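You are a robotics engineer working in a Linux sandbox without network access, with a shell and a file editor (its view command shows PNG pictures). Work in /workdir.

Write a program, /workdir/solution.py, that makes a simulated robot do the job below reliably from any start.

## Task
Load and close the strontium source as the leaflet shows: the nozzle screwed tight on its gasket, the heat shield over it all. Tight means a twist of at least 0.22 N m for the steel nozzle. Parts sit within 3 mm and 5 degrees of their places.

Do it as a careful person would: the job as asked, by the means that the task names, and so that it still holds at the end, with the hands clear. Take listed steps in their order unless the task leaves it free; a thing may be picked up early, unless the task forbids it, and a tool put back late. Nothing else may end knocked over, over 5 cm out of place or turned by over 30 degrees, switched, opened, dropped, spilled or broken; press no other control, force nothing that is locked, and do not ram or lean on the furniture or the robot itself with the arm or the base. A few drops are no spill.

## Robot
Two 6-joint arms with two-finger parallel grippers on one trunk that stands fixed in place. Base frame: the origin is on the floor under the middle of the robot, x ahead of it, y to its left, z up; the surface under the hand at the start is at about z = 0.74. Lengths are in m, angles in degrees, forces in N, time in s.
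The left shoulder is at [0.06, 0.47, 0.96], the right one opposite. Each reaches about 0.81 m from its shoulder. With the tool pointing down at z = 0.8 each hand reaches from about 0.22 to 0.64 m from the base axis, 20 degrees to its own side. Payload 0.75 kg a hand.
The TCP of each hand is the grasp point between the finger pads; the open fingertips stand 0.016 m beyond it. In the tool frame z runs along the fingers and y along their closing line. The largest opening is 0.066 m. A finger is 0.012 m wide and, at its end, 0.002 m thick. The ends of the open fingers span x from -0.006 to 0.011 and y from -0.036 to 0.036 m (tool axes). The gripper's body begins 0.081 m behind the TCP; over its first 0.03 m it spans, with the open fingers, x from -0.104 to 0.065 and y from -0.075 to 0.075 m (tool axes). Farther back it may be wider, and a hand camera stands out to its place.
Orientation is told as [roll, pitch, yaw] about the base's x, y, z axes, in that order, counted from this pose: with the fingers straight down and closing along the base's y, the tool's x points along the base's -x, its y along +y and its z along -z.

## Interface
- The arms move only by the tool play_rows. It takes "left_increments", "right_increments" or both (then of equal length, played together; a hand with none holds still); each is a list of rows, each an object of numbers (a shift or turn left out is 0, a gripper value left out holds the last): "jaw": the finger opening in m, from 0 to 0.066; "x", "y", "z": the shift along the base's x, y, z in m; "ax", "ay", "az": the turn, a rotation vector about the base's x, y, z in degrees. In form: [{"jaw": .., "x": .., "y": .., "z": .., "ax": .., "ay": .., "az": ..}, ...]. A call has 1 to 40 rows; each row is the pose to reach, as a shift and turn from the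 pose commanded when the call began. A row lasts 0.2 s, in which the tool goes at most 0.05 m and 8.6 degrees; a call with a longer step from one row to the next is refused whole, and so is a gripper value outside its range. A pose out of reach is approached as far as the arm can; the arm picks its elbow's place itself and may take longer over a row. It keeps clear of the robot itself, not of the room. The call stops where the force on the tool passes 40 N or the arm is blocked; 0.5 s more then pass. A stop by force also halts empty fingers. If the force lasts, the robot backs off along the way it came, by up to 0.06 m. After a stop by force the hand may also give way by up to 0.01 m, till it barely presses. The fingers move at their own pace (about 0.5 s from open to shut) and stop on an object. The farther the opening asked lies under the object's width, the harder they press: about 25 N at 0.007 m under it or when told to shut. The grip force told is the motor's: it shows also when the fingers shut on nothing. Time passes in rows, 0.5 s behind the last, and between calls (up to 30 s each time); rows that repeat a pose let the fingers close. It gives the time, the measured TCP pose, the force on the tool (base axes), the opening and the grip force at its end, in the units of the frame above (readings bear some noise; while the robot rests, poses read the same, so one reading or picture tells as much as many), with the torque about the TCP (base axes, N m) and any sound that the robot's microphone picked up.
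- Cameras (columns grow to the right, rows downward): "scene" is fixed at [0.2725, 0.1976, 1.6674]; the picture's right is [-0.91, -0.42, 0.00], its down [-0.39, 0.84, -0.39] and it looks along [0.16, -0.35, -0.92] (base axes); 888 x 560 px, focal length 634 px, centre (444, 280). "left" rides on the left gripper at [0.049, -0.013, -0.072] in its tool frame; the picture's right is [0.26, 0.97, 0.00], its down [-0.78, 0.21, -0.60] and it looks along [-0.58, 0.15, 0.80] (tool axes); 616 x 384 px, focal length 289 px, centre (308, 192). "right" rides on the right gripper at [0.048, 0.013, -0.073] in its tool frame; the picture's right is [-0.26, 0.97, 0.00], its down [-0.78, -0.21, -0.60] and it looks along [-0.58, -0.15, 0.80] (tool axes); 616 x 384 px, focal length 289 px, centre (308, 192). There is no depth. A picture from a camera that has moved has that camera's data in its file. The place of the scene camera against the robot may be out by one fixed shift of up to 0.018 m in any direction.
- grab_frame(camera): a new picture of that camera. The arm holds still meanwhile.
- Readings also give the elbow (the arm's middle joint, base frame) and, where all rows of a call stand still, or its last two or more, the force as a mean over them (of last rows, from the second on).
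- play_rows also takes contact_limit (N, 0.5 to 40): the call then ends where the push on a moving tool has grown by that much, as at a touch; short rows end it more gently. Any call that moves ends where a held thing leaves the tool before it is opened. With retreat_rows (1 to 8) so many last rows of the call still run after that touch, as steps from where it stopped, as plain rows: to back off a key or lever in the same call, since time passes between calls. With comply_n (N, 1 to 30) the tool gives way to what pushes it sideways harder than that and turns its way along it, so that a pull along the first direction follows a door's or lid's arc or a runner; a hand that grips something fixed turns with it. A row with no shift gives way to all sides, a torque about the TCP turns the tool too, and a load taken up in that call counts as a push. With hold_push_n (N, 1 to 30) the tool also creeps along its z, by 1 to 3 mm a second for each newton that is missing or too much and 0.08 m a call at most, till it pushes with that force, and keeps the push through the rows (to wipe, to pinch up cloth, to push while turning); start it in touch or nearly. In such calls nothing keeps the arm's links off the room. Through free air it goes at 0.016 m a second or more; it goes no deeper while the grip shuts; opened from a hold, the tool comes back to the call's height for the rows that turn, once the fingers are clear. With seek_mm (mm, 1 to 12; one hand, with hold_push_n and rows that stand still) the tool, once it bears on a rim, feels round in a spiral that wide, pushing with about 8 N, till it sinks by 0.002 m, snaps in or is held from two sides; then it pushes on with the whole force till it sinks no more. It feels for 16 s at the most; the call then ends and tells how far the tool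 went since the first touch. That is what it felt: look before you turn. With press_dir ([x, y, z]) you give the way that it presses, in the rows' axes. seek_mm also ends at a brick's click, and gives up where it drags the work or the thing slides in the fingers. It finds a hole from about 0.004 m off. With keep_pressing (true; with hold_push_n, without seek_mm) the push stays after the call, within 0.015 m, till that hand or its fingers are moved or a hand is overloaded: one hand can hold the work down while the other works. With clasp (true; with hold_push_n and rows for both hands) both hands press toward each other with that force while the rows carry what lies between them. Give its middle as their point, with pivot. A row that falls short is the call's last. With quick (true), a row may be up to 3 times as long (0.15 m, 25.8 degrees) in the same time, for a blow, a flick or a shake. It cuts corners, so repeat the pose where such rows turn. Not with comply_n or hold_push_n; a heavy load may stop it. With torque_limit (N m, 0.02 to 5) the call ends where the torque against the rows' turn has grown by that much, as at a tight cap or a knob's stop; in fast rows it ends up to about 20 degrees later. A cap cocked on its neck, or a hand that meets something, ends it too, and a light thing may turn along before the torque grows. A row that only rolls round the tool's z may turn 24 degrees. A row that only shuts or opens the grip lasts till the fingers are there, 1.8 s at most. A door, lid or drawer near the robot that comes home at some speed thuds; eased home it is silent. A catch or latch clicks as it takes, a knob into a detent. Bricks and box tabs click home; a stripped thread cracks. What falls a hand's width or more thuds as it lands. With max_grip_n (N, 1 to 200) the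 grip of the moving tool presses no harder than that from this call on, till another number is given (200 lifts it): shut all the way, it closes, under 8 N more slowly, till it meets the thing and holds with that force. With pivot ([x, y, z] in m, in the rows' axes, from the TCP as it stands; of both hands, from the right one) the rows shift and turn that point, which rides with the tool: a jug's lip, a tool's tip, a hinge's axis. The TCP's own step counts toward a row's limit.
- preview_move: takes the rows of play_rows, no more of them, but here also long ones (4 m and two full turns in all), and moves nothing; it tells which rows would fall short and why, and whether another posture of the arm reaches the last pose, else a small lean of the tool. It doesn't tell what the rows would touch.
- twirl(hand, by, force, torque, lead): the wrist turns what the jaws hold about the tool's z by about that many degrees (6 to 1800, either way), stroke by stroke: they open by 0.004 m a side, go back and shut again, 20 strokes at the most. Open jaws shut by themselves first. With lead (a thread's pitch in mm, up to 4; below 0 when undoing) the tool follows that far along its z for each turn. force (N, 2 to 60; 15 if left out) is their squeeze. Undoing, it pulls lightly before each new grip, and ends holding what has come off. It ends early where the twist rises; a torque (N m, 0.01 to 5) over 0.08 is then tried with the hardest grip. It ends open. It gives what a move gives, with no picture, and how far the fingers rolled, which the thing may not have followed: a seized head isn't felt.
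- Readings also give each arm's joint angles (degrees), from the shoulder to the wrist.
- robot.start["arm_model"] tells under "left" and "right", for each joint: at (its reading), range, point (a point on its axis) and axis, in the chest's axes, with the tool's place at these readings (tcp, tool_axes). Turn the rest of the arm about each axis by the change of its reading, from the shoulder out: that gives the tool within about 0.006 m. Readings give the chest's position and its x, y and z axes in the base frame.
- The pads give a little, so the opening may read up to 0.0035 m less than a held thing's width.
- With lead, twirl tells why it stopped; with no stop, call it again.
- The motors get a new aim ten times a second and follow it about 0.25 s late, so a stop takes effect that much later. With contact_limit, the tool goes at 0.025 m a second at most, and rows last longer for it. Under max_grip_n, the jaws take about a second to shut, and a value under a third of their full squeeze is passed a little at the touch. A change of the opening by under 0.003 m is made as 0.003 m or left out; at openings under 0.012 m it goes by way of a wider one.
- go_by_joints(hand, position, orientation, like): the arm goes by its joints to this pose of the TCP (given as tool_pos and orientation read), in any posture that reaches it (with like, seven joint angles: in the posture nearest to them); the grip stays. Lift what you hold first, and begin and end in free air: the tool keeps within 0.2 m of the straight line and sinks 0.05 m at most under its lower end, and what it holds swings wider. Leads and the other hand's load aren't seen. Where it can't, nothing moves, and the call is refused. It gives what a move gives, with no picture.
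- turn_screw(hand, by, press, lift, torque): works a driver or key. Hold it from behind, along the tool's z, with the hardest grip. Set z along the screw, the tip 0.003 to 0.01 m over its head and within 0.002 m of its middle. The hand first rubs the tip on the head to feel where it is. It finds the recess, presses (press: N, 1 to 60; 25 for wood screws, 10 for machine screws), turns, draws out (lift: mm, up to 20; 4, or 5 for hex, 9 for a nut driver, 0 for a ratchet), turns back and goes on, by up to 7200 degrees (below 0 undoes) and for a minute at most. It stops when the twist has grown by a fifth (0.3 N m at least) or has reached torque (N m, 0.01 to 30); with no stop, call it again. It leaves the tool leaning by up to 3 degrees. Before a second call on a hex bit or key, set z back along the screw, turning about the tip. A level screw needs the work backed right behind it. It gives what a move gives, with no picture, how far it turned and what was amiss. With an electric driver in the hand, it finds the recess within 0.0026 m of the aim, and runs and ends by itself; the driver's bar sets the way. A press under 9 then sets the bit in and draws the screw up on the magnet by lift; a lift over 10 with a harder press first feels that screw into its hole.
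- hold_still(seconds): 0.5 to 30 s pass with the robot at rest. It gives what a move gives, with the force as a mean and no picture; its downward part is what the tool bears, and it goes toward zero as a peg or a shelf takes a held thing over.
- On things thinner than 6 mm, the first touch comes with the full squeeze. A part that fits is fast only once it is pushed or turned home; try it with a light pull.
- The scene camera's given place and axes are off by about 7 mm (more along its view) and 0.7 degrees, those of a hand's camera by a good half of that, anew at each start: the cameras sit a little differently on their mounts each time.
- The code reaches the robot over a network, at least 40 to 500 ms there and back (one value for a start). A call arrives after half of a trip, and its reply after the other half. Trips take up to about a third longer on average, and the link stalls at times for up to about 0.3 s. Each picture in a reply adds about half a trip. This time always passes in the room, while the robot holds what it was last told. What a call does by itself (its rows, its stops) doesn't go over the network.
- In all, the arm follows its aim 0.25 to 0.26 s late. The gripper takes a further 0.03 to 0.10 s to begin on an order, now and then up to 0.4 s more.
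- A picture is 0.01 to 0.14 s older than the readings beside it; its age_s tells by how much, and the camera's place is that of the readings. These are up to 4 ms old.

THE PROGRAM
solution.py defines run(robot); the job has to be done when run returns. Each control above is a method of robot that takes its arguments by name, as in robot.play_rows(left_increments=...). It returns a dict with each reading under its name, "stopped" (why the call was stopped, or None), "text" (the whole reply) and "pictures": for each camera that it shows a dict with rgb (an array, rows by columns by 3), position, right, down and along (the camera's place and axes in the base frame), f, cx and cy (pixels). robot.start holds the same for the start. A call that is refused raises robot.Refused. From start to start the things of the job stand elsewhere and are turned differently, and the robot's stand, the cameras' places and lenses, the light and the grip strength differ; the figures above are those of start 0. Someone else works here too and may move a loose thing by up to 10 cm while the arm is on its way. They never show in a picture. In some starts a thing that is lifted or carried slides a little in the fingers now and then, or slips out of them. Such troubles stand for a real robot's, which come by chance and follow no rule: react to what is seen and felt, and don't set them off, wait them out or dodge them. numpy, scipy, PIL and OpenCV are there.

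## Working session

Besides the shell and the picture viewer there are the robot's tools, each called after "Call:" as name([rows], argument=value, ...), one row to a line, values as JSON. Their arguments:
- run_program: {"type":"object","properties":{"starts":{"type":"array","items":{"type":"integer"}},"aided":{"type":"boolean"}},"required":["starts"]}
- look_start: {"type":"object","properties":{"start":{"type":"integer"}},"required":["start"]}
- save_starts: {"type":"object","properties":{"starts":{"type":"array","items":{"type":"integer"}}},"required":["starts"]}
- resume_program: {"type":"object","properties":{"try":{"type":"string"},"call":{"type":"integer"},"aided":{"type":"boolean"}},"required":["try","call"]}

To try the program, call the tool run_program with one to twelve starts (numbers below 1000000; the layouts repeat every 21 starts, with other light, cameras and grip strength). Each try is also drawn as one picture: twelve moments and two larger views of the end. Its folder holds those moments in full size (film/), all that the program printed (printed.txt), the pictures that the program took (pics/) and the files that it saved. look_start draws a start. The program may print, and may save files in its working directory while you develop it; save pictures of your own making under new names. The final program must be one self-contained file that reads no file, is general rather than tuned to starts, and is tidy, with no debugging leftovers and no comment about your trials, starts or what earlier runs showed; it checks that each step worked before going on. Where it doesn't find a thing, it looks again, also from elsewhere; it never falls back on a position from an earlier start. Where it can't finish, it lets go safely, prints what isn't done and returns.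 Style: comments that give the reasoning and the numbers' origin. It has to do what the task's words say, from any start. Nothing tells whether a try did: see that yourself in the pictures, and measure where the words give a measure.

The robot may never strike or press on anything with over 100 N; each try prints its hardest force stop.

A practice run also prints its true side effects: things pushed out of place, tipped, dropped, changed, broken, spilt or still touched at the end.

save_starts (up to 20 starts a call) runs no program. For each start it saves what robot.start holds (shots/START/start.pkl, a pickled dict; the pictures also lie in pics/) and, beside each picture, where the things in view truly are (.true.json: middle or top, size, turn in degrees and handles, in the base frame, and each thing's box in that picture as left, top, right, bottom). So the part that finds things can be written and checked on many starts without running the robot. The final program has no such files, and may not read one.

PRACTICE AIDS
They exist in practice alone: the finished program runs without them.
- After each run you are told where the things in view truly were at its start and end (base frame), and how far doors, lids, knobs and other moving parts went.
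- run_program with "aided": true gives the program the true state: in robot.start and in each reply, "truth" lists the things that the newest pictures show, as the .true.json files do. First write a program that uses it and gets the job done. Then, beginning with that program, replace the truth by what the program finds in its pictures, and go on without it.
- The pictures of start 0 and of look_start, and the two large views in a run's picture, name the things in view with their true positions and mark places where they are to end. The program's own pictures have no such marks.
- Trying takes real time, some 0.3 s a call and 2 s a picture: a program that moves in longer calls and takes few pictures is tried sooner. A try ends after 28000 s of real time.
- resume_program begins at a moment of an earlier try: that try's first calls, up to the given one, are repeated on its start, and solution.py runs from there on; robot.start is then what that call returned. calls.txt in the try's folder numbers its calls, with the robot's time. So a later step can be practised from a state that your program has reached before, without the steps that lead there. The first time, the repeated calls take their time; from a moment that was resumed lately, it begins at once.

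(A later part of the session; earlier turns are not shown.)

```bash
cd /workdir; cat src/h_job.py
```

```text
# --------------------------------------------------------------------- job

# Views of the source for each arm's calibration: swing from the line to its shoulder, lean and sideways tilt
# (degrees), distance (m) and finger opening (m). They differ enough to tell the joints' offsets apart.
CALIBRATION_VIEWS = [(0, 10, 0, 0.24, OPEN), (35, 15, 6, 0.2, 0.04), (-35, 15, -6, 0.2, OPEN),
                     (-15, 35, 6, 0.18, 0.04), (20, 30, -6, 0.16, OPEN), (0, 5, 0, 0.16, OPEN)]
# Where a part is aimed, beside the measured mouth of its seat, at the first try and at the later ones.
SEARCH = np.array([(0, 0, 0), (0, 0, 0), (0.6, 0, 0), (-0.3, 0.5, 0), (-0.3, -0.5, 0)]) * MM
# The nozzle's lower end over the body's top when it stands loose on its thread, and when it is screwed home.
NOZZLE_LOOSE, NOZZLE_HOME = 10.8 * MM, 6.5 * MM
# The task asks for 0.22 N m. The reading is good to about 0.05 N m, so half as much again is aimed at;
# if the fingers slip before that, the lower figure will do.
TWIST_WANTED, TWIST_ENOUGH = 0.34, 0.27


class Job:
    def __init__(self, robot):
        self.robot = robot
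        self.arms = [Arm(robot, name) for name in SIDE]
        self.parts = make_parts()
        self.crucible, self.slug, self.gasket, self.nozzle, self.shield = self.parts[2:]
        self.room = Room(self.arms, self.parts)
        self.scene_error = np.zeros(3)           # from where the scene camera puts things to where they are
        self.anchors = {}                        # for each arm, its last posture at the source and its error there
        self.seated = []
        self.twists = []                         # all readings of the twist on the nozzle
        self.tight = False

    # ---- finding things

    def overviews(self):
        """Pictures of the whole mat: three by the scene camera, then some by each hand from high up."""
        for _ in range(3):
            self.room.park(*self.arms)
            yield View(self.robot.grab_frame(camera="scene")["pictures"]["scene"]).moved(frame(self.scene_error))
        for arm in self.arms:
            for lookout in LOOKOUTS[arm.name]:
                self.room.park(*self.arms)
                arm.glide(lookout)
                view = arm.look()
                arm.glide(PARKED[arm.name])
                yield view

    def begin(self):
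        """Find source, leaflet and parts, and calibrate the arms."""
        room = self.room
        for arm in self.arms:
            arm.glide(PARKED[arm.name])          # the hands start high over the table, and this leads up and back
        for view in self.overviews():
            room.source, score = source_from_above(view)
            LOG('source', room.source[:3, 3], 'score %.2f' % score)
            if score > 0.55:
                break
        else:
            raise Trouble("the source is not to be seen")
        scene, from_above = next(self.overviews()) if view.arm else view, room.source[:3, 3]
        room.leaflet = find_leaflet(scene, room.source)[1]
        self.survey(scene)
        self.calibrate()
        if view is scene:
            self.scene_error = (room.source[:3, 3] - from_above) * [1, 1, 0]
        room.leaflet = shifted(room.leaflet, self.scene_error)
        for part in self.parts:
            part.pose = None
        LOG('scene error', self.scene_error / MM)

    def search(self, view, part):
        """Matches (score, pose), best first, of a loose part anywhere on this job's mat."""
        room, centre = self.room, np.r_[self.room.source[:2, 3], TABLE]
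        view, others = room.screened(view, part), [one for one in self.parts if one is not part and one.pose is not None]

        def allowed(places):
            return room.on_mat(places, -0.04) & (norm((places - centre)[:, :2]) > FLANGE_RADIUS) \
                & view.shows(places) & ~room.behind_leaflet(places, view.eye)

        # In its block the slug is hard to tell from above, so there the block is looked for.
        matches = [match for height, lying in part.rests if height != SLUG_HOLE[2]
                   for match in find_part(view, part, centre + height * UP, 0.45, lying, allowed)
                   if all(norm(part.middle(match[1]) - one.middle(one.pose)) > 0.9 * (part.radius + one.radius) for one in others)]
        score, block = find_block(view, part, centre, 0.45, allowed) if part is self.slug else (0, None)
        if score > 0.15:
            room.stands[part] = [[*carry(block, [x, 0, 0])[:2], 24 * MM, TABLE + 22 * MM] for x in np.linspace(-60, 60, 6) * MM]
            matches.append((score, block @ frame(SLUG_HOLE)))
        return sorted(matches, key=lambda match: -match[0])

    def survey(self, view):
        """Bring the loose parts' places up to date from an overview, beginning with those easiest to tell."""
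        grain = view.grain(1.0)
        loose = [part for part in (self.shield, self.gasket, *self.parts[:2], self.slug, self.crucible, self.nozzle)
                 if part not in self.seated]
        for part in loose:
            if part.pose is not None and not view.arm and best_match(view, part, [part.pose], 0.01, grain)[0] < 0.6 * part.score:
                part.pose = None
        for part in (part for part in loose if part.pose is None):
            matches = [pose for score, pose in self.search(view, part) if score > 0.15
                       and all(norm(part.middle(pose) - place) > 0.02 for place in part.not_at)]
            if matches:
                self.note(part, matches[0])
                part.score = best_match(view, part, [part.pose], 0.01, grain)[0]
                LOG('   survey', part.name, (part.pose[:3, 3] / MM).round(), 'tilt %d score %.2f' % (tilt_of(part.pose) / DEG, part.score))

    def note(self, part, pose):
        part.pose = pose
        if part is self.gasket and pose[2, 3] > TABLE + PEG_SHOULDER / 2:
            PEG.pose = frame([*pose[:2, 3], TABLE])
            self.room.stands[part] = PEG.posts()

    def calibrate(self):
        room = self.room
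        calibration = Calibration(self.arms, room.source)
        for arm in self.arms:
            good, located = 0, False
            for swing, lean, tilt, distance, jaw in CALIBRATION_VIEWS * 2:
                target = room.source[:3, 3]
                try:
                    if not room.visit(arm, target, outward(arm, target) + swing * DEG, lean * DEG, distance, tilt * DEG, jaw):
                        continue
                    views = [arm.look()]
                    if not located:
                        for opening in (0.04, 0.014):
                            arm.set_jaw(opening)
                            views.append(arm.look())
                        arm.mount = find_mount(views)
                except Trouble as trouble:
                    print(trouble)
                    continue
                for view in views:
                    view.refresh()
                    fingers = fit_fingers(view)
                    LOG(arm.name, 'fingers %.2f' % fingers.share, (gap(view.tool, fingers.pose)[:3] / MM).round(2))
                    if fingers.share > 0.6:
                        located = True
                        calibration.add(view, fingers, fingers=True)
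                        calibration.solve()
                view = views[0]
                view.refresh()
                fit = fit_shape([view], source_shape, calibration.source, [5 * MM] * 3 + [2 * DEG] * 3, (8, 6, 4, 3, 2, 2))
                if fit.share < 0.7:
                    fit = first_source_fit(view, calibration.source)
                LOG(arm.name, 'source %.2f' % fit.share, (gap(calibration.source, fit.pose) / ([MM] * 3 + [DEG] * 3)).round(2))
                if fit.share > 0.6:
                    good += 1
                    calibration.add(view, fit)
                    calibration.solve()
                    room.source = calibration.source
                if good >= len(CALIBRATION_VIEWS) and located:
                    break
            if good < 4 or not located:
                raise Trouble("the %s camera cannot be calibrated on the source" % arm.name)
            room.park(arm)
        LOG('cal', room.source[:3, 3], [(arm.zero / DEG).round(2) for arm in self.arms])

    def anchored(self, view, part, needed=False):
        """A hand camera's view for measuring a part at the source, which it is lined up with.

        What is left after the calibration is mostly under a millimetre, but up to 4 mm in unusual postures.
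        """
        source, arm = self.room.source, view.arm
        joints, motion = self.anchors.get(arm, (np.inf, None))
        kept = np.abs(view.joints - joints).max() < 0.3 * DEG
        motion = motion if kept else np.eye(4)
        bare = self.room.screened(view.moved(motion), None)
        for scale, reaches, enough in ((1, (4, 3, 2, 2), 0.68), (4, (8, 6, 4, 3, 2, 2), 0.5)):
            spread = spread_about(source, frame(view.eye), np.repeat([0.7 * MM, 0.25 * DEG], 3) * scale)
            fit = fit_shape([bare], source_shape, source, spread, reaches)
            LOG('      anchor', view.arm.name, 'kept' * int(kept), 'share %.2f n %d' % (fit.share, fit.count), (gap(source, fit.pose) / ([MM] * 3 + [DEG] * 3)).round(2))
            if fit.share > enough and fit.count > 40:
                motion, kept = source @ invert(fit.pose) @ motion, True
                self.anchors[arm] = (view.joints, motion)
                break
        if needed and not kept:
            raise Trouble("the %s camera cannot make out the source" % arm.name)
        return self.room.screened(view.moved(motion), part)

    # ---- taking a part

    def sight(self, arm, part, views, reach):
        """Look at a resting part once more and fit it in all these views. Tells whether it is there."""
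        views.append(self.room.screened(arm.look(), part))
        score, fit = fit_resting(views[-1:], part, part.middle(part.pose), reach)
        KEEP('sight', views[-1], (part.name, fit.pose))
        LOG('   sight', part.name, 'score %.2f share %.2f' % (score, fit.share), (gap(part.pose, fit.pose)[:3] / MM).round(1))
        if score < part.least_score:
            return False
        if norm(part.middle(fit.pose) - part.middle(part.pose)) > 6 * MM:
            del views[:-1]                       # it has been moved since the earlier views
        if len(views) > 1:
            score, fit = fit_resting(views, part, part.middle(fit.pose), 4 * MM)
            LOG('     both score %.2f share %.2f' % (score, fit.share), (fit.place / MM).round(1))
        LOG('     truth', TRUE(part, fit.pose, self.room.source))
        self.note(part, fit.pose)
        return True

    def approach(self, part, seat):
        """Look at a part from the side, and then along the way in. Gives (part, arm, tool pose, hold) for
        taking it, or for taking another part that is in the way; None if either is not there."""
        room, views, middle = self.room, [], part.middle(part.pose)
        grasp = plan_grasp(room, part, seat)
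        arm = grasp[0] if grasp else min(self.arms, key=lambda arm: norm(middle - SHOULDER[arm.name]))
        facing = bearing(np.cross(grasp[1][:3, 1], UP)) if grasp else 0
        across = min(facing + np.array([-115, -65, 65, 115]) * DEG, key=lambda azimuth: abs(wrap(azimuth - outward(arm, middle))))
        if not (room.visit(arm, middle, across, 15 * DEG, 0.15 + 2 * part.radius) and self.sight(arm, part, views, 0.03)):
            return part.dismiss()
        # Slug and gasket stay on their stands, which are not to be moved.
        others = [one for one in self.parts if one.pose is not None and one not in (part, self.slug, self.gasket, *self.seated)]
        other = seat and in_the_way(room, part, seat, others)
        if other:
            LOG('   in the way', other.name)
            return self.approach(other, None)
        for _ in range(3):
            before, grasp = part.pose, plan_grasp(room, part, seat)
            if not grasp:
                print("no hand can take the %s where it seems to be" % part.name)
                return part.dismiss()
            arm, tool, hold = grasp
            room.park(room.other(arm))
            room.travel(arm, backed(tool), jaw=OPEN)
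            if not self.sight(arm, part, views, 0.02):
                part.pose = None
                return None
            if norm(part.middle(before) - part.middle(part.pose)) < 5 * MM and before[:3, 2] @ part.pose[:3, 2] > 0.98:
                # The same grasp on the part as it was last measured.
                swing = turn(np.cross(before[:3, 2], part.pose[:3, 2]))
                return part, arm, frame(part.pose[:3, 3], swing) @ frame(-before[:3, 3]) @ tool, hold
        raise Trouble("the %s does not keep its place" % part.name)

    def pick_up(self, part, arm, tool, hold):
        """From the backed-off pose of a grasp, take the part and lift it."""
        arm.move([backed(tool, 0.025)], 0.008, jaw=part.width(hold) + TAKING_ROOM)
        for _ in range(3):
            arm.move([tool], 0.004, rest=2)
            LOG('   at grasp', (tool[:3, :3].T @ gap(tool, arm.pose)[:3] / MM).round(1), (gap(tool, arm.pose)[3:] / DEG).round(1))
            if near(arm.pose, tool, 2.5 * MM, 2 * DEG):
                break
        part.handle()
        arm.grip(part.grip_force)
        LOG('   gripped', arm.width, arm.squeeze)
        if not arm.grips(part.width(hold)):
            part.pose = None
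            raise Trouble("the fingers have missed the %s" % part.name)
        arm.part, arm.hold, part.pose = part, hold, None
        arm.move([shifted(arm.pose, 0.02 * UP)], 0.004, free=False, rest=0)
        arm.move([shifted(arm.pose, (BACK_OFF - 0.02) * UP)], 0.008)

    def fetch(self, part, seat):
        """Find a loose part and pick it up, or first another one that is in its way."""
        for view in self.overviews():
            self.survey(view)
            if part.pose is not None:
                grasp = self.approach(part, seat)
                if grasp:
                    return self.pick_up(*grasp)
                self.room.retries += 1
        part.not_at = []
        raise Trouble("the %s is not to be found" % part.name)

    # ---- seating a part

    def measure(self, arm):
        """Where the held part is, seen by its own hand's camera and by the other hand's from the side."""
        part = arm.part
        if not arm.grips(part.grip_width):
            raise Trouble("the %s has left the fingers" % part.name)
        views = [self.anchored(self.room.other(arm).look(), part, needed=True), self.anchored(arm.look(), part)]
        # A part seldom slides or swings far, so the fit of a wider search has to be clearly better.
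        score, fit = fit_held(views, part, arm.hold, 2.5 * MM, 6 * DEG)
        for swing, wanted, margin in ((24 * DEG, 1, 0.03), (75 * DEG, 0.45, 0.08)):
            if score < wanted:
                wide = fit_held(views, part, arm.hold, 10 * MM, swing)
                score, fit = wide if wide[0] > score + margin else (score, fit)
        for view in views:
            KEEP('held', view, (part.name, fit.pose))
        LOG('   held score %.2f share %.2f n %d' % (score, fit.share, fit.count), 'moved', (arm.pose[:3, :3].T @ gap(arm.pose @ arm.hold, fit.pose)[:3] / MM).round(2),
            (arm.pose[:3, :3].T @ gap(arm.pose @ arm.hold, fit.pose)[3:] / DEG).round(1), 'force', arm.force)
        LOG('     truth', TRUE(part, fit.pose, self.room.source))
        if score < 0.33:
            raise Trouble("the %s cannot be made out in the fingers" % part.name)
        arm.hold = invert(arm.pose) @ fit.pose
        return fit.pose

    def observe(self, arm, seat, tool):
        """Bring the other hand's camera to where it sees the seat from the side, clear of the tool's way."""
        observer, target = self.room.other(arm), seat.at(seat.gate)
        straight, facing = outward(observer, target), bearing(np.cross(tool[:3, 1], UP))
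        swing = min(wrap(facing + np.array([-90, 90]) * DEG - straight), key=abs)
        self.room.visit(observer, target, straight + np.clip(swing, -25 * DEG, 25 * DEG), 40 * DEG,
                        0.15 + 1.5 * arm.part.radius, coming=[tool, backed(tool)])

    def present(self, arm, seat):
        """Hold the part over its seat and measure it there. Gives the height at which it is to be let go."""
        for _ in range(3):
            planned = arm.hold
            tool = plan_seating(self.room, arm, arm.part, planned, seat)[1]
            if tool is None:
                break
            release = (tool @ planned)[2, 3]
            self.room.travel(arm, shifted(tool, (seat.clear + 0.025 - release) * UP))
            self.observe(arm, seat, tool)
            self.measure(arm)
            if alike(arm.hold, planned):
                return release
        raise Trouble("the %s cannot be seated as it is held" % arm.part.name)

    def insert(self, arm, seat):
        def upright(height):
            """The tool's pose that holds the part upright over its seat."""
            return frame(seat.at(height), righted(arm.pose @ arm.hold)[:3, :3]) @ invert(arm.hold)

        release, planned = self.present(arm, seat), arm.hold
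        arm.move([upright(seat.clear + 0.015), upright(seat.gate + 8 * MM)], 3 * MM, rest=2)
        for search in SEARCH:
            pose = self.measure(arm)
            if not alike(arm.hold, planned):
                raise Trouble("the %s has shifted in the fingers" % arm.part.name)
            if tilt_of(pose) > 1.5 * DEG or norm(pose[:3, 3] - seat.at(seat.gate + 7 * MM)) > 4 * MM:
                arm.move([upright(seat.gate + 14 * MM), upright(seat.gate + 8 * MM)], 2 * MM, rest=2)
                self.measure(arm)
            arm.thread(arm.hold[:3, 3], seat.at(seat.gate) + search, 3.5 * MM)
            pose = self.measure(arm)
            off, depth = norm(pose[:2, 3] - seat.place[:2]), seat.gate - pose[2, 3]
            LOG('   off', ((pose[:2, 3] - seat.place[:2]) / MM).round(2), 'depth %.1f tilt %.1f' % (depth / MM, tilt_of(pose) / DEG))
            # A part that has caught on the rim swings in the fingers, so its middle may sink all the same.
            if depth > 2 * MM and off < 5 * MM and tilt_of(pose) < 12 * DEG:
                break
            arm.move([shifted(arm.pose, (depth + 9 * MM) * UP)], 3 * MM, free=False)
        else:
            raise Trouble("the %s does not go in" % arm.part.name)
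        for height in np.linspace(pose[2, 3], release, int(max(pose[2, 3] - release + 0.011, 0) / 0.012) + 1)[1:]:
            arm.move([upright(height)], 2.5 * MM, free=False, rest=2)
            LOG('   down', (((arm.pose @ arm.hold)[:3, 3] - seat.at(height)) / MM).round(1), 'left %.1f' % ((height - seat.place[2]) / MM), arm.force)
            if (arm.pose @ arm.hold)[2, 3] > height + 8 * MM:
                break                            # the hand wedges it in the bore; let go, it slides home
        self.let_go(arm)

    def let_go(self, arm):
        part = arm.part
        arm.relax()
        part.pose, arm.part = arm.pose @ arm.hold, None
        arm.set_jaw(part.width(arm.hold) + LEAVING_ROOM)
        arm.move([backed(arm.pose)], 0.006, free=False)

    def put_down(self, arm):
        """Put the held part on the mat, to take it afresh."""
        self.room.park(self.room.other(arm))
        tool = plan_resting(self.room, arm, self.seat_of(arm.part))
        LOG('   put down', (tool @ arm.hold)[:3, 3], 'tilt %d' % (tilt_of(tool @ arm.hold) / DEG))
        self.room.travel(arm, shifted(tool, BACK_OFF * UP))
        arm.move([shifted(tool, 0.012 * UP)], 0.006)
        with suppress(Trouble):                  # a stop here only means that the part has met the mat early
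            arm.move([shifted(tool, -1 * MM * UP)], 0.003, free=False, rest=2)
        part = arm.part
        self.let_go(arm)
        self.room.park(arm)
        part.pose = None                         # it may topple or roll, so it is looked for anew

    def inspect(self, part, seat):
        """The pose of a part that sits or sticks in its seat, seen by both hands' cameras; None if it is not there."""
        target = seat.at(max(seat.gate, seat.place[2] + part.length / 2))
        for arm in filter(parked, self.arms):
            self.room.visit(arm, target, outward(arm, target), 35 * DEG, 0.15 + 1.5 * part.radius)
        views = [self.anchored(arm.look(), part) for arm in self.arms]
        for view in views:
            KEEP('seated', view, (part.name, seat.pose))
        for low, high in ((-0.5 * MM, 1.5 * MM), (3 * MM, seat.gate - seat.place[2] + 3 * MM)):
            score, fit = fit_seated(views, part, seat, low, high)
            LOG('   inspect score %.2f share %.2f' % (score, fit.share), ((fit.place - seat.place) / MM).round(1), 'tilt %.1f' % (tilt_of(fit.pose) / DEG))
            LOG('     truth', TRUE(part, fit.pose, self.room.source))
            if score > 0.35:                     # a part gets 0.49 or more, an empty seat 0.26 at the most
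                return fit.pose
        return None

    def seat_of(self, part):
        """The depths were measured on seated parts."""
        source = self.room.source
        top, neck = source[2, 3], source[2, 3] + NECK_HEIGHT
        clear = max([neck] + [one.pose[2, 3] + one.length for one in self.seated if one is not part])
        if part in self.parts[:2]:
            return Seat(frame(carry(source, HOLES[self.parts.index(part)] - 32 * MM * UP)), top, clear)
        crucible = top - 20 * MM
        rim = crucible + self.crucible.length
        height, gate = {self.crucible: (crucible, neck), self.slug: (crucible + 3.5 * MM, rim), self.gasket: (neck, rim),
                        self.nozzle: (top + NOZZLE_LOOSE, neck + self.gasket.length), self.shield: (top - BODY_HEIGHT, top)}[part]
        return Seat(frame([*source[:2, 3], height]), gate, clear)

    def raise_load(self, arm, seat):
        """Draw a held part straight up, if it is in its seat or low over it."""
        place = (arm.pose @ arm.hold)[:3, 3]
        if norm(place[:2] - seat.place[:2]) < 0.02 and place[2] < seat.clear + 0.01:
            arm.move([shifted(arm.pose, (seat.clear + 0.02 - place[2]) * UP)], 0.004, free=False)

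    def take_out(self, part, seat):
        """Take up a part that sticks in its seat."""
        grasp = plan_grasp(self.room, part, seat)
        if not grasp:
            raise Trouble("no hand can take the %s out" % part.name)
        arm, tool, _ = grasp
        self.room.park(self.room.other(arm))
        self.room.travel(arm, backed(tool))
        self.pick_up(part, *grasp)
        self.raise_load(arm, seat)

    def recover(self, seat):
        """After a trouble: find out whether the part is still held, get clear and park the empty hands."""
        for arm in self.arms:
            with suppress(Trouble):
                if arm.part:
                    arm.grip(arm.part.grip_force)
                    arm.part = arm.part if arm.grips(arm.part.width(arm.hold)) else None
                if arm.part:
                    self.raise_load(arm, seat)
                else:
                    arm.set_jaw(arm.jaw or arm.width + TAKING_ROOM)
                    if arm.pose[2, 3] < seat.clear + 0.02:
                        arm.move([backed(arm.pose)], 0.006, free=False)
                if arm.adrift or not arm.part:
                    self.room.park(arm)
        self.room.retries += 1

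    def install(self, part):
        """Fetch a part, put it in and check it; after a trouble, go on from the state that things are in."""
        LOG('==', part.name)
        seat, maybe_in, misses, troubles = self.seat_of(part), False, 0, 0
        self.room.retries = 0
        for _ in range(24):
            KEEP('state', None, SNAP(self))
            arm = next((arm for arm in self.arms if arm.part), None)
            try:
                if arm is None and not maybe_in:
                    self.fetch(part, seat)
                elif arm is None:
                    part.pose, maybe_in = self.inspect(part, seat), False
                    if part.pose is not None and abs(part.pose[2, 3] - seat.place[2]) < 2.8 * MM and tilt_of(part.pose) < 5 * DEG:
                        part.pose = seat.pose
                        return self.seated.append(part)
                    if part.pose is not None:
                        print("the %s is not home and is taken out again" % part.name)
                        self.take_out(part, seat)
                # A part that keeps missing its seat is taken afresh; not the gasket, which is hard to get off the mat.
                elif arm.part is part and (misses < 3 or part is self.gasket) \
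                        and plan_seating(self.room, arm, part, arm.hold, seat)[1] is not None:
                    maybe_in, misses = True, misses + 1
                    self.insert(arm, seat)
                else:
                    maybe_in, misses = False, 0
                    self.put_down(arm)
            except Trouble as trouble:
                print(trouble)
                LOG('TROUBLE', trouble)
                maybe_in, troubles = part.handled, troubles + 1
                self.recover(seat)
                if troubles > 7:
                    break
        raise Trouble("the %s could not be put in" % part.name)

    # ---- tightening the nozzle

    def stroke(self, arm, start):
        """One turning stroke from the tool's start pose. Gives the highest twist that the nozzle has borne."""
        nozzle, axis = self.nozzle, self.nozzle.pose[:3, 3]
        facing, turned, peak = outward(arm, axis) + STROKE / 2, 0, 0
        if not near(arm.pose, start, 0.03, 20 * DEG):
            self.room.travel(arm, backed(start), jaw=nozzle.grip_width + TAKING_ROOM)
        for _ in range(2):
            if not near(arm.pose, start, 4 * MM, 4 * DEG):
                arm.move([start], 0.004, rest=2)
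                arm.relax()
        arm.follow([swivelled(arm, axis, facing)], free=False)
        arm.grip(FULL_GRIP)
        LOG('   grip', arm.width, arm.squeeze, arm.force, (gap(start, arm.pose) / ([MM] * 3 + [DEG] * 3)).round(1), 'truth', TRUE(nozzle, nozzle.pose, None))
        if not arm.grips(nozzle.grip_width):
            raise Trouble("the fingers have missed the nozzle")
        twist = 0
        while turned < STROKE and peak < TWIST_WANTED:
            # On the gasket the twist grows by 0.04 N m a degree, so short steps follow its first rise.
            turned += (1.5 if twist > 0.1 else 7.5) * DEG
            arm.follow([swivelled(arm, axis, facing - turned)], free=False, rest=0)
            self.twists.append(-arm.torque @ arm.pose[:3, 2])
            # Most readings are those of the free-running thread: they tell the wrist's own friction.
            before, twist = twist, self.twists[-1] - np.clip(np.median(self.twists), 0.04, 0.12)
            peak = max(peak, (before + twist) / 2)
            LOG('        turned %.1f twist %.2f' % (turned / DEG, self.twists[-1]), arm.width, arm.force, (gap(start, arm.pose)[:3] / MM).round(1))
        LOG('   stroke %.0f peak %.2f base %.2f' % (turned / DEG, peak, np.median(self.twists)), 'truth', TRUE(nozzle, nozzle.pose, None))
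        arm.relax()
        arm.set_jaw(nozzle.grip_width + TAKING_ROOM)
        arm.follow([swivelled(arm, axis, facing - angle) for angle in np.linspace(turned, 0, 8)], free=False)
        return peak

    def tighten(self):
        """Screw the nozzle down until it bears the twist at a fresh grip too, and is seen to be home."""
        room, nozzle, seat = self.room, self.nozzle, self.seat_of(self.nozzle)
        home = room.source[2, 3] + NOZZLE_HOME
        room.park(*self.arms)
        KEEP('state', None, SNAP(self))
        # At this height the pads lie well on the nozzle's flats, and the fingertips clear the heaters by 15 mm.
        arm, start = plan_turning(room, seat.at(home + 26 * MM))
        LOG('== tighten', arm.name, 'lean %.0f' % (180 - tilt_of(start) / DEG))
        peaks = [0, 0]
        # The thread takes about twelve strokes.
        for _ in range(24):
            try:
                peaks.append(self.stroke(arm, start))
                if min(peaks[-2:]) > TWIST_WANTED or min(peaks[-3:]) > TWIST_ENOUGH:
                    arm.move([backed(arm.pose)], 0.006, free=False)
                    nozzle.pose = self.inspect(nozzle, Seat(frame(seat.at(home)), seat.gate, seat.clear))
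                    self.tight = nozzle.pose is not None and nozzle.pose[2, 3] < home + 1.5 * MM
                    nozzle.pose = frame(seat.at(home)) if self.tight else seat.pose
                    if self.tight:
                        return
                    raise Trouble("the nozzle binds before it is home")
            except Trouble as trouble:
                print(trouble)
                LOG('TROUBLE', trouble)
                self.recover(seat)
        raise Trouble("the nozzle could not be screwed tight")

    def leave(self):
        """Put down what is still held, get the hands clear, and tell what is not done."""
        for arm in sorted(self.arms, key=lambda arm: arm.part is None):
            for self.room.retries in range(6):
                with suppress(Trouble):
                    if arm.part:
                        self.raise_load(arm, self.seat_of(arm.part))
                        self.put_down(arm)
                    self.room.park(arm)
        undone = ["the %s is not in" % part.name for part in self.parts if part not in self.seated]
        undone += [] if self.tight else ["the nozzle is not tight"]
        print("Not done: %s." % ", ".join(undone) if undone else "The source is loaded and closed.")
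```

```bash
cd /workdir; cat src/f_room.py src/g_plan.py src/z_main.py src/hook.py
```

```text
# ---------------------------------------------------------------- planning

# Balls (x, y, z, radius in mm, margins included) that cover a finger, y counted from its inner face,
# and the rest of the hand: rail, both camera housings and the wrist.
FINGER_BALLS = np.array([(x, y, z, 1.2) for z, xs, ys in ((14.5, (0.3, 4.6, 9), (1,)), (8, (-2, 4, 10.5), (1.3, 4.2)))
                         for x in xs for y in ys]
                        + [(x, 5.5, 0, 4.5) for x in (-3, 3.5, 10)] + [(x, 9, -13, 8) for x in (-5, 2.5, 10)]
                        + [(-5, 14, -30, 13), (9, 14, -30, 13), (-9, 21, -52, 21), (13, 21, -52, 21)]) * MM
HAND_BALLS = np.array([(x, y, -97, 26) for x in (-14, 14) for y in (-56, -19, 19, 56)]
                      + [(52, y, -78, 22) for y in (-12, 12)] + [(-85, y, -106, 27) for y in (-8, 8)]
                      + [(-50, 0, -112, 26), (0, 0, -140, 42), (0, 0, -195, 42)]) * MM
# A posture drawn in toward the shoulder, whatever the waist and the rolls: the hand is 0.3 m over the table.
TUCKED = np.array([np.nan, -25, 112, np.nan, 85, np.nan]) * DEG
PARKED = {name: frame([0.25, 0.5 * side, 1.08], tool_axes(0.15 * side, 0)) for name, side in SIDE.items()}
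# From these poses, higher than anything on the table, the hands' cameras overlook the mat.
LOOKOUTS = {name: [frame([0.3, y * side, 1.03], tool_axes(-0.2 * side, 0)) for y in (0.25, 0.05)] for name, side in SIDE.items()}
# After a setback a view is taken from aside or more steeply, by these degrees, lest the same glare or cover spoil it.
OTHER_VIEWS = [(0, 0), (35, -12), (-35, 12), (-50, -12), (50, 12)]
# Boxes by their lowest and highest corners: the robot's own deck, and what is fixed round the source's foot.
DECK = np.array([[(-999, -999, 0), (180, 999, 845)]]) * MM
FIXTURES = np.array([[(-63, -63, -99), (63, 63, 9)],                 # its base plate
                     [(-999, 325, -99), (999, 999, 110)],            # the higher table on the left
                     [(-999, -999, -99), (999, -362, 18)],           # the next job's leads and plugs
                     [(52, -999, -99), (999, -362, 105)]]) * MM      # and its chassis, with the handles


def off_boxes(points, boxes):
    return norm(np.maximum(boxes[:, 0] - points[:, None], points[:, None] - boxes[:, 1]).clip(0)).min(1)


def parked(arm):
    return near(arm.pose, PARKED[arm.name], 0.05, 20 * DEG)


def moved_balls(pose, balls):
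    return np.c_[carry(pose, balls[:, :3]), balls[:, 3]]


def arm_balls(arm, joints, width, loaded=False):
    """Balls in the base frame that cover an arm and, if loaded, what it holds."""
    tool = arm.pose_at(joints)
    fingers = FINGER_BALLS + [0, width / 2, 0, 0]
    load = [moved_balls(arm.hold, arm.part.balls())] if loaded and arm.part else []
    hand = np.vstack([fingers, fingers * [1, -1, 1, 1], HAND_BALLS] + load)
    elbow, wrist = elbow_of(arm.name, joints + arm.zero), carry(tool, -HAND * UP)
    forearm = np.c_[np.linspace(elbow, wrist, 6)[:-1], np.full(5, 0.045)]
    return np.vstack([moved_balls(tool, hand), forearm])


def behind_balls(balls, points, eye):
    sight, offset = unit(eye - points), balls[:, :3] - points[:, None]
    along = np.maximum((offset * sight[:, None]).sum(-1), 0)
    return ((offset ** 2).sum(-1) - along ** 2 < balls[:, 3] ** 2).any(1)


def behind_fingers(tool, width, points, eye):
    """A line of sight passes through a convex piece if it enters all its faces' planes before it leaves any."""
    hidden = np.zeros(len(points), bool)
    for planes, side in itertools.product(FINGER_PLANES, (-1, 1)):
        start, end = ((carry(invert(tool), places) * [1, side, 1] - [0, width / 2, 0]) @ planes[:, :3].T + planes[:, 3]
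                      for places in (points, eye))
        crossing = start / (start - end + 1e-12)
        hidden |= np.where(start > end, crossing, 0).max(1).clip(0) < np.where(start > end, 1, crossing).min(1).clip(None, 1)
    return hidden


def behind_part(part, pose, points, eye):
    return part.hides(carry(invert(pose), points), carry(invert(pose), eye))


def behind_posts(posts, points, eye):
    return np.any([behind(points, eye, radius, TABLE - 0.01, top, (x, y)) for x, y, radius, top in posts], axis=0)


class Room:
    """What the arms must keep off, and ways round it."""

    def __init__(self, arms, parts):
        self.arms, self.parts = arms, parts
        self.source = self.leaflet = None
        self.retries = 0                         # the setbacks with the present part; each changes views and grasps
        self.stands = {}                         # the posts of the slug's block and of the gasket's peg, by part

    def other(self, arm):
        return next(one for one in self.arms if one is not arm)

    def source_posts(self):
        """Upright cylinders (x, y, radius, top): flange, body and neck."""
        x, y, top = self.source[:3, 3]
        return [[x, y, FLANGE_RADIUS, top - BODY_HEIGHT + 2 * MM], [x, y, BODY_RADIUS, top], [x, y, NECK_RADIUS, top + NECK_HEIGHT]]

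    def posts(self, but=None):
        posts = self.source_posts() + [[x, y, 5.5 * MM, TABLE + 13 * MM] for x, y, _ in carry(self.source, SCREWS)]
        posts += [post for stand in self.stands.values() for post in stand]
        resting = [part for part in self.parts if part.pose is not None and part is not but]
        return np.array(posts + [post for part in resting for post in part.posts()])

    def on_mat(self, places, margin):
        """Which places lie that far within this job's part of the mat, between the table's edges and the tape."""
        x, y, _ = np.moveaxis(places - self.source[:3, 3], -1, 0)
        return np.min([x + 0.21, 0.21 - x, y + 0.3, 0.3 - y], axis=0) > margin

    def over_leaflet(self, points):
        x, y, z = np.moveaxis(carry(invert(self.leaflet), points), -1, 0)
        slope = (np.abs(x) * LEAFLET[2] + z * LEAFLET[0] - LEAFLET[0] * LEAFLET[2]) / np.hypot(LEAFLET[0], LEAFLET[2])
        return np.max([slope, np.abs(y) - LEAFLET[1], z - LEAFLET[2]], axis=0)

    def behind_leaflet(self, points, eye):
        return (self.over_leaflet(points + unit(eye - points) * np.arange(0, 0.4, 0.02)[:, None, None]) < 0.005).any(0)

    def screened(self, view, but):
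        """The view, knowing what all things but one (a part, or None for the source) hide in it."""
        view = copy.copy(view)
        poses = {part: part.pose for part in self.parts} | {arm.part: arm.pose @ arm.hold for arm in self.arms if arm.part}
        view.screens = [partial(behind_part, part, pose) for part, pose in poses.items() if part is not but and pose is not None]
        for arm in (arm for arm in self.arms if arm is not view.arm):
            view.screens += [partial(behind_balls, arm_balls(arm, arm.joints, arm.width)[2 * len(FINGER_BALLS):]),
                             partial(behind_fingers, arm.pose, arm.width)]
        if but is not None:
            view.screens.append(partial(behind_posts, self.source_posts() + self.stands.get(but, [])))
        return view

    def checker(self, arm=None, but=None, coming=()):
        """A function that tells by how much balls clear the things but one. For an arm's balls it minds the
        other arm too, where it is and at the tool poses that it is coming to."""
        posts, other = self.posts(but), self.other(arm)
        others = np.vstack([arm_balls(other, joints, other.width, loaded=True)
                            for joints in [other.joints] + [other.joints_for(tool) for tool in coming]])
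        on_table = invert(shifted(self.source, (TABLE - self.source[2, 3]) * UP))

        def clearance(balls):
            place, radius = balls[:, :3], balls[:, 3]
            beside, over = norm(place[:, None, :2] - posts[:, :2]) - posts[:, 2], place[:, 2:] - posts[:, 3]
            free = [np.where((beside > 0) & (over > 0), np.hypot(beside, over), np.maximum(beside, over)).min(1),
                    off_boxes(place, DECK), off_boxes(carry(on_table, place), FIXTURES),
                    place[:, 2] - TABLE + 5 * MM * (radius < 5 * MM),    # the fingertips may touch the mat
                    self.over_leaflet(place) - 0.008]
            if arm:
                free.append((norm(place[:, None] - others[:, :3]) - others[:, 3]).min(1) - 0.012)
            return (np.min(free, axis=0) - radius).min()

        return clearance

    def route(self, arm, goal):
        """Joint readings, a row each, from here to a posture; None if there is no free way.

        The way is the shortest through a few postures: both ends drawn back, raised or tucked in.
        """
        clearance = self.checker(arm)
        postures = [arm.joints, goal]
        for joints, far_end in zip(postures[:2], postures[::-1]):
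            tool = arm.pose_at(joints)
            postures += [arm.joints_for(shifted(backed(tool, back), rise * UP))
                         for back, rise in itertools.product((0, 0.05, 0.12), (0, 0.07, 0.15)) if back or rise]
            postures += [joints + share * np.nan_to_num(TUCKED - joints) for share in (0.3, 0.6, 1)]
            postures.append(np.r_[joints[0], np.where(np.isnan(TUCKED), far_end, TUCKED)[1:]])
        postures[2:] = [joints for joints in postures[2:] if ease(joints) > 0]

        def free(joints):
            return clearance(arm_balls(arm, joints, max(arm.width, arm.jaw), loaded=True))

        def rows(start, end):
            span = max(np.abs(end - start).max() / (6 * DEG), norm(arm.pose_at(start)[:3, 3] - arm.pose_at(end)[:3, 3]) / 0.03)
            return int(span) + 1

        def lack(joints):
            # Fast moves stray by a centimetre or so; near its ends a way need be no freer than they are.
            wanted = [at_end + 0.15 * norm(arm.pose_at(joints)[:3, 3] - place) - 2 * MM for place, at_end in ends]
            return max(min([0.02] + wanted) - free(joints), 0)

        ends = [(arm.pose_at(joints)[:3, 3], free(joints)) for joints in postures[:2]]
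        lengths, lacks = np.array([[rows(a, b) + 2.0 for a in postures] for b in postures]), {}
        while True:
            # Only the legs of the way that is shortest so far are checked; a tight one then counts as longer.
            before, corners = dijkstra(lengths, indices=1, return_predecessors=True)[1], [0]
            while corners[-1] != 1:
                corners.append(before[corners[-1]])
            legs = list(zip(corners, corners[1:]))
            if all(leg in lacks for leg in legs):
                break
            for a, b in set(legs) - set(lacks):
                lacks[a, b] = lacks[b, a] = max(map(lack, np.linspace(postures[a], postures[b], 2 * rows(postures[a], postures[b]) + 1)))
                lengths[a, b] = lengths[b, a] = lengths[a, b] + 4000 * lacks[a, b]
        LOG('      route', arm.name, corners, 'lack %.1f' % (max(lacks[leg] for leg in legs) / MM))
        if max(lacks[leg] for leg in legs) > 0.012:
            return None
        # Each leg's first row repeats the corner, so that the trailing arm does not cut it.
        return [joints for a, b in legs for joints in np.linspace(postures[a], postures[b], rows(postures[a], postures[b]) + 1)][1:]

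    def travel(self, arm, pose, jaw=None):
        path = self.route(arm, arm.joints_for(pose))
        if path is None:
            raise Trouble("there is no free way for the %s arm" % arm.name)
        # A short last row brings the arm gently to rest.
        arm.follow(path[:-1] + [0.2 * ([arm.joints] + path)[-2] + 0.8 * path[-1], path[-1]], jaw, rest=2)

    def park(self, *arms):
        """Out of the scene camera's and the other arm's way."""
        for arm in arms:
            if not parked(arm):
                self.travel(arm, PARKED[arm.name])
            if arm.adrift:
                arm.pin_aim()

    def visit(self, arm, target, azimuth, lean, distance, tilt=0.0, jaw=OPEN, coming=()):
        """Go to a free pose, as like the wished one as may be, whose camera sees the target over the fingertips.
        Tells whether there is one."""
        clearance, options, blocked = self.checker(arm, coming=coming), [], []
        sight = arm.mount[:3, :3] @ unit(np.array([0, -0.4, 1.0]))
        aside, steeper = np.array(OTHER_VIEWS[self.retries % len(OTHER_VIEWS)]) * DEG
        for swing, more, farther in itertools.product(np.arange(-75, 76, 15) * DEG, np.arange(-40, 61, 10) * DEG, np.arange(0, 0.16, 0.025)):
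            axes = tool_axes(azimuth + swing, lean + more) @ about_x(tilt)
            pose = frame(target - axes @ (arm.mount[:3, 3] + sight * (distance + farther)), axes)
            joints = arm.joints_for(pose)
            # With the forearm rolled over, its play tips the other way and spoils the calibration.
            rolled = max(abs(joints[3]) - 70 * DEG, 0) / 2
            options.append(((swing - aside) ** 2 + (more + steeper) ** 2 + (8 * farther) ** 2 + rolled ** 2, pose, joints))
        for cost, pose, joints in sorted(options, key=lambda option: option[0]):
            if ease(joints) < 0 or any(np.abs(joints - tried).max() < 20 * DEG for tried in blocked) or len(blocked) > 3:
                continue
            ray = np.linspace(target, carry(pose, arm.mount[:3, 3]), 12)[3:]
            if clearance(arm_balls(arm, joints, OPEN)) > 0.012 and self.checker(arm)(np.c_[ray, np.zeros(9)]) > 0:
                if self.route(arm, joints):
                    LOG('      visit', arm.name, 'cost %.2f dist %.3f lean %d' % (cost, norm(ray[-1] - target), 180 - tilt_of(pose) / DEG), (joints / DEG).round())
                    self.travel(arm, pose, jaw)
                    return True
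                blocked.append(joints)
        return False

# The fingers open by this much more than a part's width to take it, and to let it go.
TAKING_ROOM, LEAVING_ROOM = 14 * MM, 7 * MM
# The hand comes and goes along its fingers by this much, and lifts a part by as much.
BACK_OFF = 45 * MM
# A screwing stroke, which lies evenly about the line from the shoulder.
STROKE = 90 * DEG


class Seat:
    """Where a part goes. Heights are those of its lower end: where the close fit begins (gate),
    and where it clears all that stands round the seat (clear)."""

    def __init__(self, pose, gate, clear):
        self.pose, self.place, self.gate, self.clear = pose, pose[:3, 3], gate, clear

    def at(self, height):
        return np.r_[self.place[:2], height]


def backed(tool, by=BACK_OFF):
    return shifted(tool, -by * tool[:3, 2])


def alike(hold, other):
    """Whether a plan that was made for one hold also serves for the other."""
    return near(invert(hold), invert(other), 7 * MM, 8 * DEG)


def outward(arm, place):
    return bearing(place - SHOULDER[arm.name])


def awkwardness(arm, tools):
    """What it costs to bring the tool to these poses: about 1 for a posture that is just comfortable."""
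    costs = []
    for tool in tools:
        joints = arm.joints_for(tool)
        if ease(joints) < 1 * DEG:
            return np.inf
        costs.append((max(0, 25 * DEG - ease(joints)) / (10 * DEG)) ** 2 + (joints[3] / (70 * DEG)) ** 2 + (joints[5] / (90 * DEG)) ** 2)
    return max(costs)


def tightness(arm, clearance, states):
    """What it costs that the hand comes near to things in these states (tool pose, opening)."""
    least = min(clearance(arm_balls(arm, arm.joints_for(tool), width)) for tool, width in states)
    return np.inf if least < 0 else (max(0, 6 * MM - least) / (2.5 * MM)) ** 2


def disfavour(room, index):
    """After each setback, another third of the options is favoured."""
    return room.retries > 0 and (index + room.retries) % 3 > 0


def cheapest(options, extra):
    """The least (cost, option), where each (cost, option) gets an extra cost that is slow to work out."""
    best = (np.inf, None)
    for cost, option in sorted(options, key=lambda pair: pair[0]):
        if cost >= best[0]:
            break
        best = min(best, (cost + extra(option), option), key=lambda pair: pair[0])
    return best


def spun_tools(pose, hold):
    """The tool's poses all round a part's axis."""
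    return [pose @ frame(axes=about_z(spin)) @ invert(hold) for spin in np.arange(0, 360, 7.5) * DEG]


def plan_taking(room, arm, part, hold):
    """The (cost, tool pose) for taking a part from where it rests."""
    clearance, width = room.checker(), part.width(hold) + TAKING_ROOM
    tools = spun_tools(part.pose, hold)
    options = [(awkwardness(arm, [tool, backed(tool), shifted(tool, BACK_OFF * UP)]) + disfavour(room, index // 4), tool)
               for index, tool in enumerate(tools)]
    return cheapest(options, lambda tool: tightness(arm, clearance, [(tool, width), (backed(tool, 0.02), width), (backed(tool), OPEN)]))


def plan_seating(room, arm, part, hold, seat):
    """The (cost, tool pose) for letting a part go at its seat, or a little over it where the fingers have no room."""
    clearance, options = room.checker(but=part), []
    for tool in spun_tools(seat.pose, hold):
        cost = awkwardness(arm, [tool, shifted(tool, (seat.clear + 0.025 - seat.place[2]) * UP), backed(tool)])
        options += [(cost + (drop / (5 * MM)) ** 2, shifted(tool, drop * UP)) for drop in np.array([0, 2, 4, 6, 9, 12, 16]) * MM
                    if drop <= max(seat.gate - seat.place[2] - 4 * MM, 4 * MM)]
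    widths = [part.width(hold), part.width(hold) + LEAVING_ROOM]
    return cheapest(options, lambda tool: tightness(arm, clearance, itertools.product([tool, backed(tool, 0.02)], widths)))


def plan_hold(room, part, seat=None):
    """The (cost, (arm, hold)) that serves best where the part rests and, if one is given, at its seat."""
    def cost_of(option):
        arm, hold = option
        cost = plan_taking(room, arm, part, hold)[0]
        return cost + plan_seating(room, arm, part, hold, seat)[0] if seat and np.isfinite(cost) else cost

    # At a lean of 15 degrees the hand's own camera sees both the part's lower end and its seat.
    # A part that is only to be put elsewhere is best taken from straight above.
    wished = 15 * DEG if seat else tilt_of(part.pose)
    holds = [(((lean - wished) / (25 * DEG)) ** 2, part.hold(lean)) for lean in np.arange(-90, 136, 7.5) * DEG]
    holds += [] if seat else [(4, hold) for hold in part.spare_holds()]
    return cheapest([(cost, (arm, hold)) for arm in room.arms for cost, hold in holds], cost_of)


def in_the_way(room, part, seat, others):
    """The other part, if there is one, but for which this one could go straight to its seat, or else at all."""
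    for goal in (seat, None):
        if plan_hold(room, part, goal)[1]:
            return None
        for other in others:
            emptier = copy.copy(room)
            emptier.parts = [one for one in room.parts if one is not other]
            if plan_hold(emptier, part, goal)[1]:
                return other
    return None


def plan_grasp(room, part, seat):
    """The (arm, tool pose, hold) for taking a part, or None. If no hold serves at its seat, it must be put down on the way."""
    cost, option = plan_hold(room, part, seat)
    option = option or plan_hold(room, part)[1]
    if option is None:
        return None
    arm, hold = option
    LOG('   plan', part.name, arm.name, round(np.arctan2(-hold[0, 2], -hold[2, 2]) / DEG), 'cost %.1f' % cost)
    return arm, plan_taking(room, arm, part, hold)[1], hold


def plan_resting(room, arm, seat):
    """The tool's pose for putting its part on a free spot of the mat, from where the seat is easily reached."""
    part, options = arm.part, []
    posts = np.vstack([room.posts(), [*room.source[:2, 3], 0.075, 0]])
    for index, (reach, azimuth) in enumerate(itertools.product(np.arange(0.3, 0.55, 0.05), np.arange(0, 81, 8) * DEG)):
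        azimuth *= -SIDE[arm.name]
        place = np.r_[(SHOULDER[arm.name] + reach * level(azimuth))[:2], TABLE]
        space = min(room.over_leaflet(place), *(norm(posts[:, :2] - place[:2]) - posts[:, 2]))
        # If it cannot be stood up, it lies with its lower end away from the arm: leaning outward, the hand can right it.
        for pose, extent in ((frame(place), part.radius), (shifted(part.lying(azimuth + np.pi), place), part.length / 2)):
            if room.on_mat(place, extent + 0.03) and space > extent + 0.035:
                cost, tool = plan_seating(room, arm, part, arm.hold, Seat(pose, pose[2, 3], pose[2, 3] + 0.02))
                # Within 0.1 m of another thing, a tall part would be in the hand's way.
                crowding = max(extent + 0.1 - space, 0) / 0.02 * part.length / 0.1
                options.append((cost + crowding ** 2 + disfavour(room, index), tool))

    def onward(tool):
        rested = copy.copy(part)
        rested.pose = tool @ arm.hold
        return min(plan_hold(room, rested, seat)[0], 100)

    tool = cheapest(sorted(options, key=lambda option: option[0])[:8], onward)[1]
    if tool is None:
        raise Trouble("there is no place to put the %s down" % part.name)
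    return tool


def plan_turning(room, pinch):
    """The arm and the tool's pose that begin a screwing stroke: as upright as the arm reaches with ease."""
    for lean, arm in itertools.product(np.arange(0, 41, 1) * DEG, sorted(room.arms, key=lambda arm: norm(pinch - SHOULDER[arm.name]))):
        tool = frame(pinch, tool_axes(outward(arm, pinch) + STROKE / 2, lean)) @ frame(-PINCH)
        # At an elbow straighter than this, friction alone reads as 25 N and more at the tool.
        if arm.joints_for(tool)[2] > 42 * DEG and ease(arm.joints_for(backed(tool))) > 0:
            return arm, tool
    raise Trouble("no hand can turn the nozzle")


def swivelled(arm, axis, facing):
    """The joints that keep the pinch on an upright axis while the hand faces another way.

    Shoulder and elbow, which stick and jump, stay as they are. So the wrist keeps to its circle round the
    waist, where that meets the line through the axis along the facing, and the hand leans to reach the axis.
    """
    shoulder, wrist = SHOULDER[arm.name], carry(arm.pose, -HAND * UP)
    along, aside = (about_z(-facing) @ (axis - shoulder))[:2]
    short = along - np.sqrt(norm((wrist - shoulder)[:2]) ** 2 - aside ** 2)
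    axes = tool_axes(facing, np.arcsin((short + PINCH[0]) / (HAND + PINCH[2])))
    return arm.joints_for(frame(np.r_[axis[:2], wrist[2]] - short * level(facing) + HAND * axes[:, 2], axes))


def run(robot):
    job = Job(robot)
    try:
        job.begin()
        for part in job.parts:
            job.install(part)
            if part is job.nozzle:
                job.tighten()
    except Trouble as trouble:
        print("Giving up: %s." % trouble)
    job.leave()

import pickle as _pk,traceback as _tb
_L=[];_K=[];_CALLS=[]
np.set_printoptions(suppress=True,precision=4,linewidth=200)
def LOG(*a): _L.append('[%d] '%len(_CALLS)+' '.join(str(x) for x in a))
def KEEP(tag,v,extra=None):
    _K.append(dict(tag=tag,extra=extra,call=len(_CALLS),**({} if v is None else dict(pose=v.pose,arm=v.arm.name if v.arm else None,joints=getattr(v,'joints',None),width=getattr(v,'width',None),tool=getattr(v,'tool',None)))))
def SNAP(J):
    return _pk.dumps(dict(arms=[dict({k:v for k,v in vars(a).items() if k in('zero','aim','adrift','jaw','mount','given_mount','hold')},fr=vars(a.friction),part=a.part and a.part.name) for a in J.arms],
      parts=[{k:v for k,v in vars(p).items() if k in('pose','score','not_at','handled','rests')} for p in J.parts],source=J.room.source,leaflet=J.room.leaflet,stands={p.name:v for p,v in J.room.stands.items()},err=J.scene_error,seated=[p.name for p in J.seated]))
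def TRUE(part,pose,source):
    T=[t for c in _CALLS[-2:] for t in c[2].get('truth',[]) if t['name'].endswith(part.name.split()[-1]) and 'centre' in t]
    if not T: return None
    c=carry(pose,part.length/2*UP);t=min(T[::-1],key=lambda t:round(norm(np.array(t['centre'])-c),2))
    return 'c %s z %s tilt %s yaw %s minus fit %s'%(t['centre'],t.get('foot_top_z'),t.get('tilt'),t.get('yaw'),((np.array(t['centre'])-c)/MM).round(1))
class _Spy:
    def __init__(s,r): s._r=r;s.start=r.start;s.Refused=r.Refused
    def __getattr__(s,n):
        f=getattr(s._r,n)
        def g(**k):
            o=f(**k)
            q=dict(o)
            if 'pictures' in q: q['pictures']={c:{**p,'rgb':cv2.imencode('.png',p['rgb'])[1]} for c,p in q['pictures'].items()}
            _CALLS.append((n,k,q));return o
        return g
_run=run
def run(robot):
    try: _run(_Spy(robot))
    except Exception: print(_tb.format_exc()[-200:]);LOG(_tb.format_exc())
    finally:
        open('log.txt','w').write('\n'.join(_L)+'\n');b=_pk.dumps((robot.start,_CALLS,_K))
        for i in range(0,len(b),15000000): open('log.pkl'+('.%d'%(i//15000000) if i else ''),'wb').write(memoryview(b)[i:i+15000000])
```

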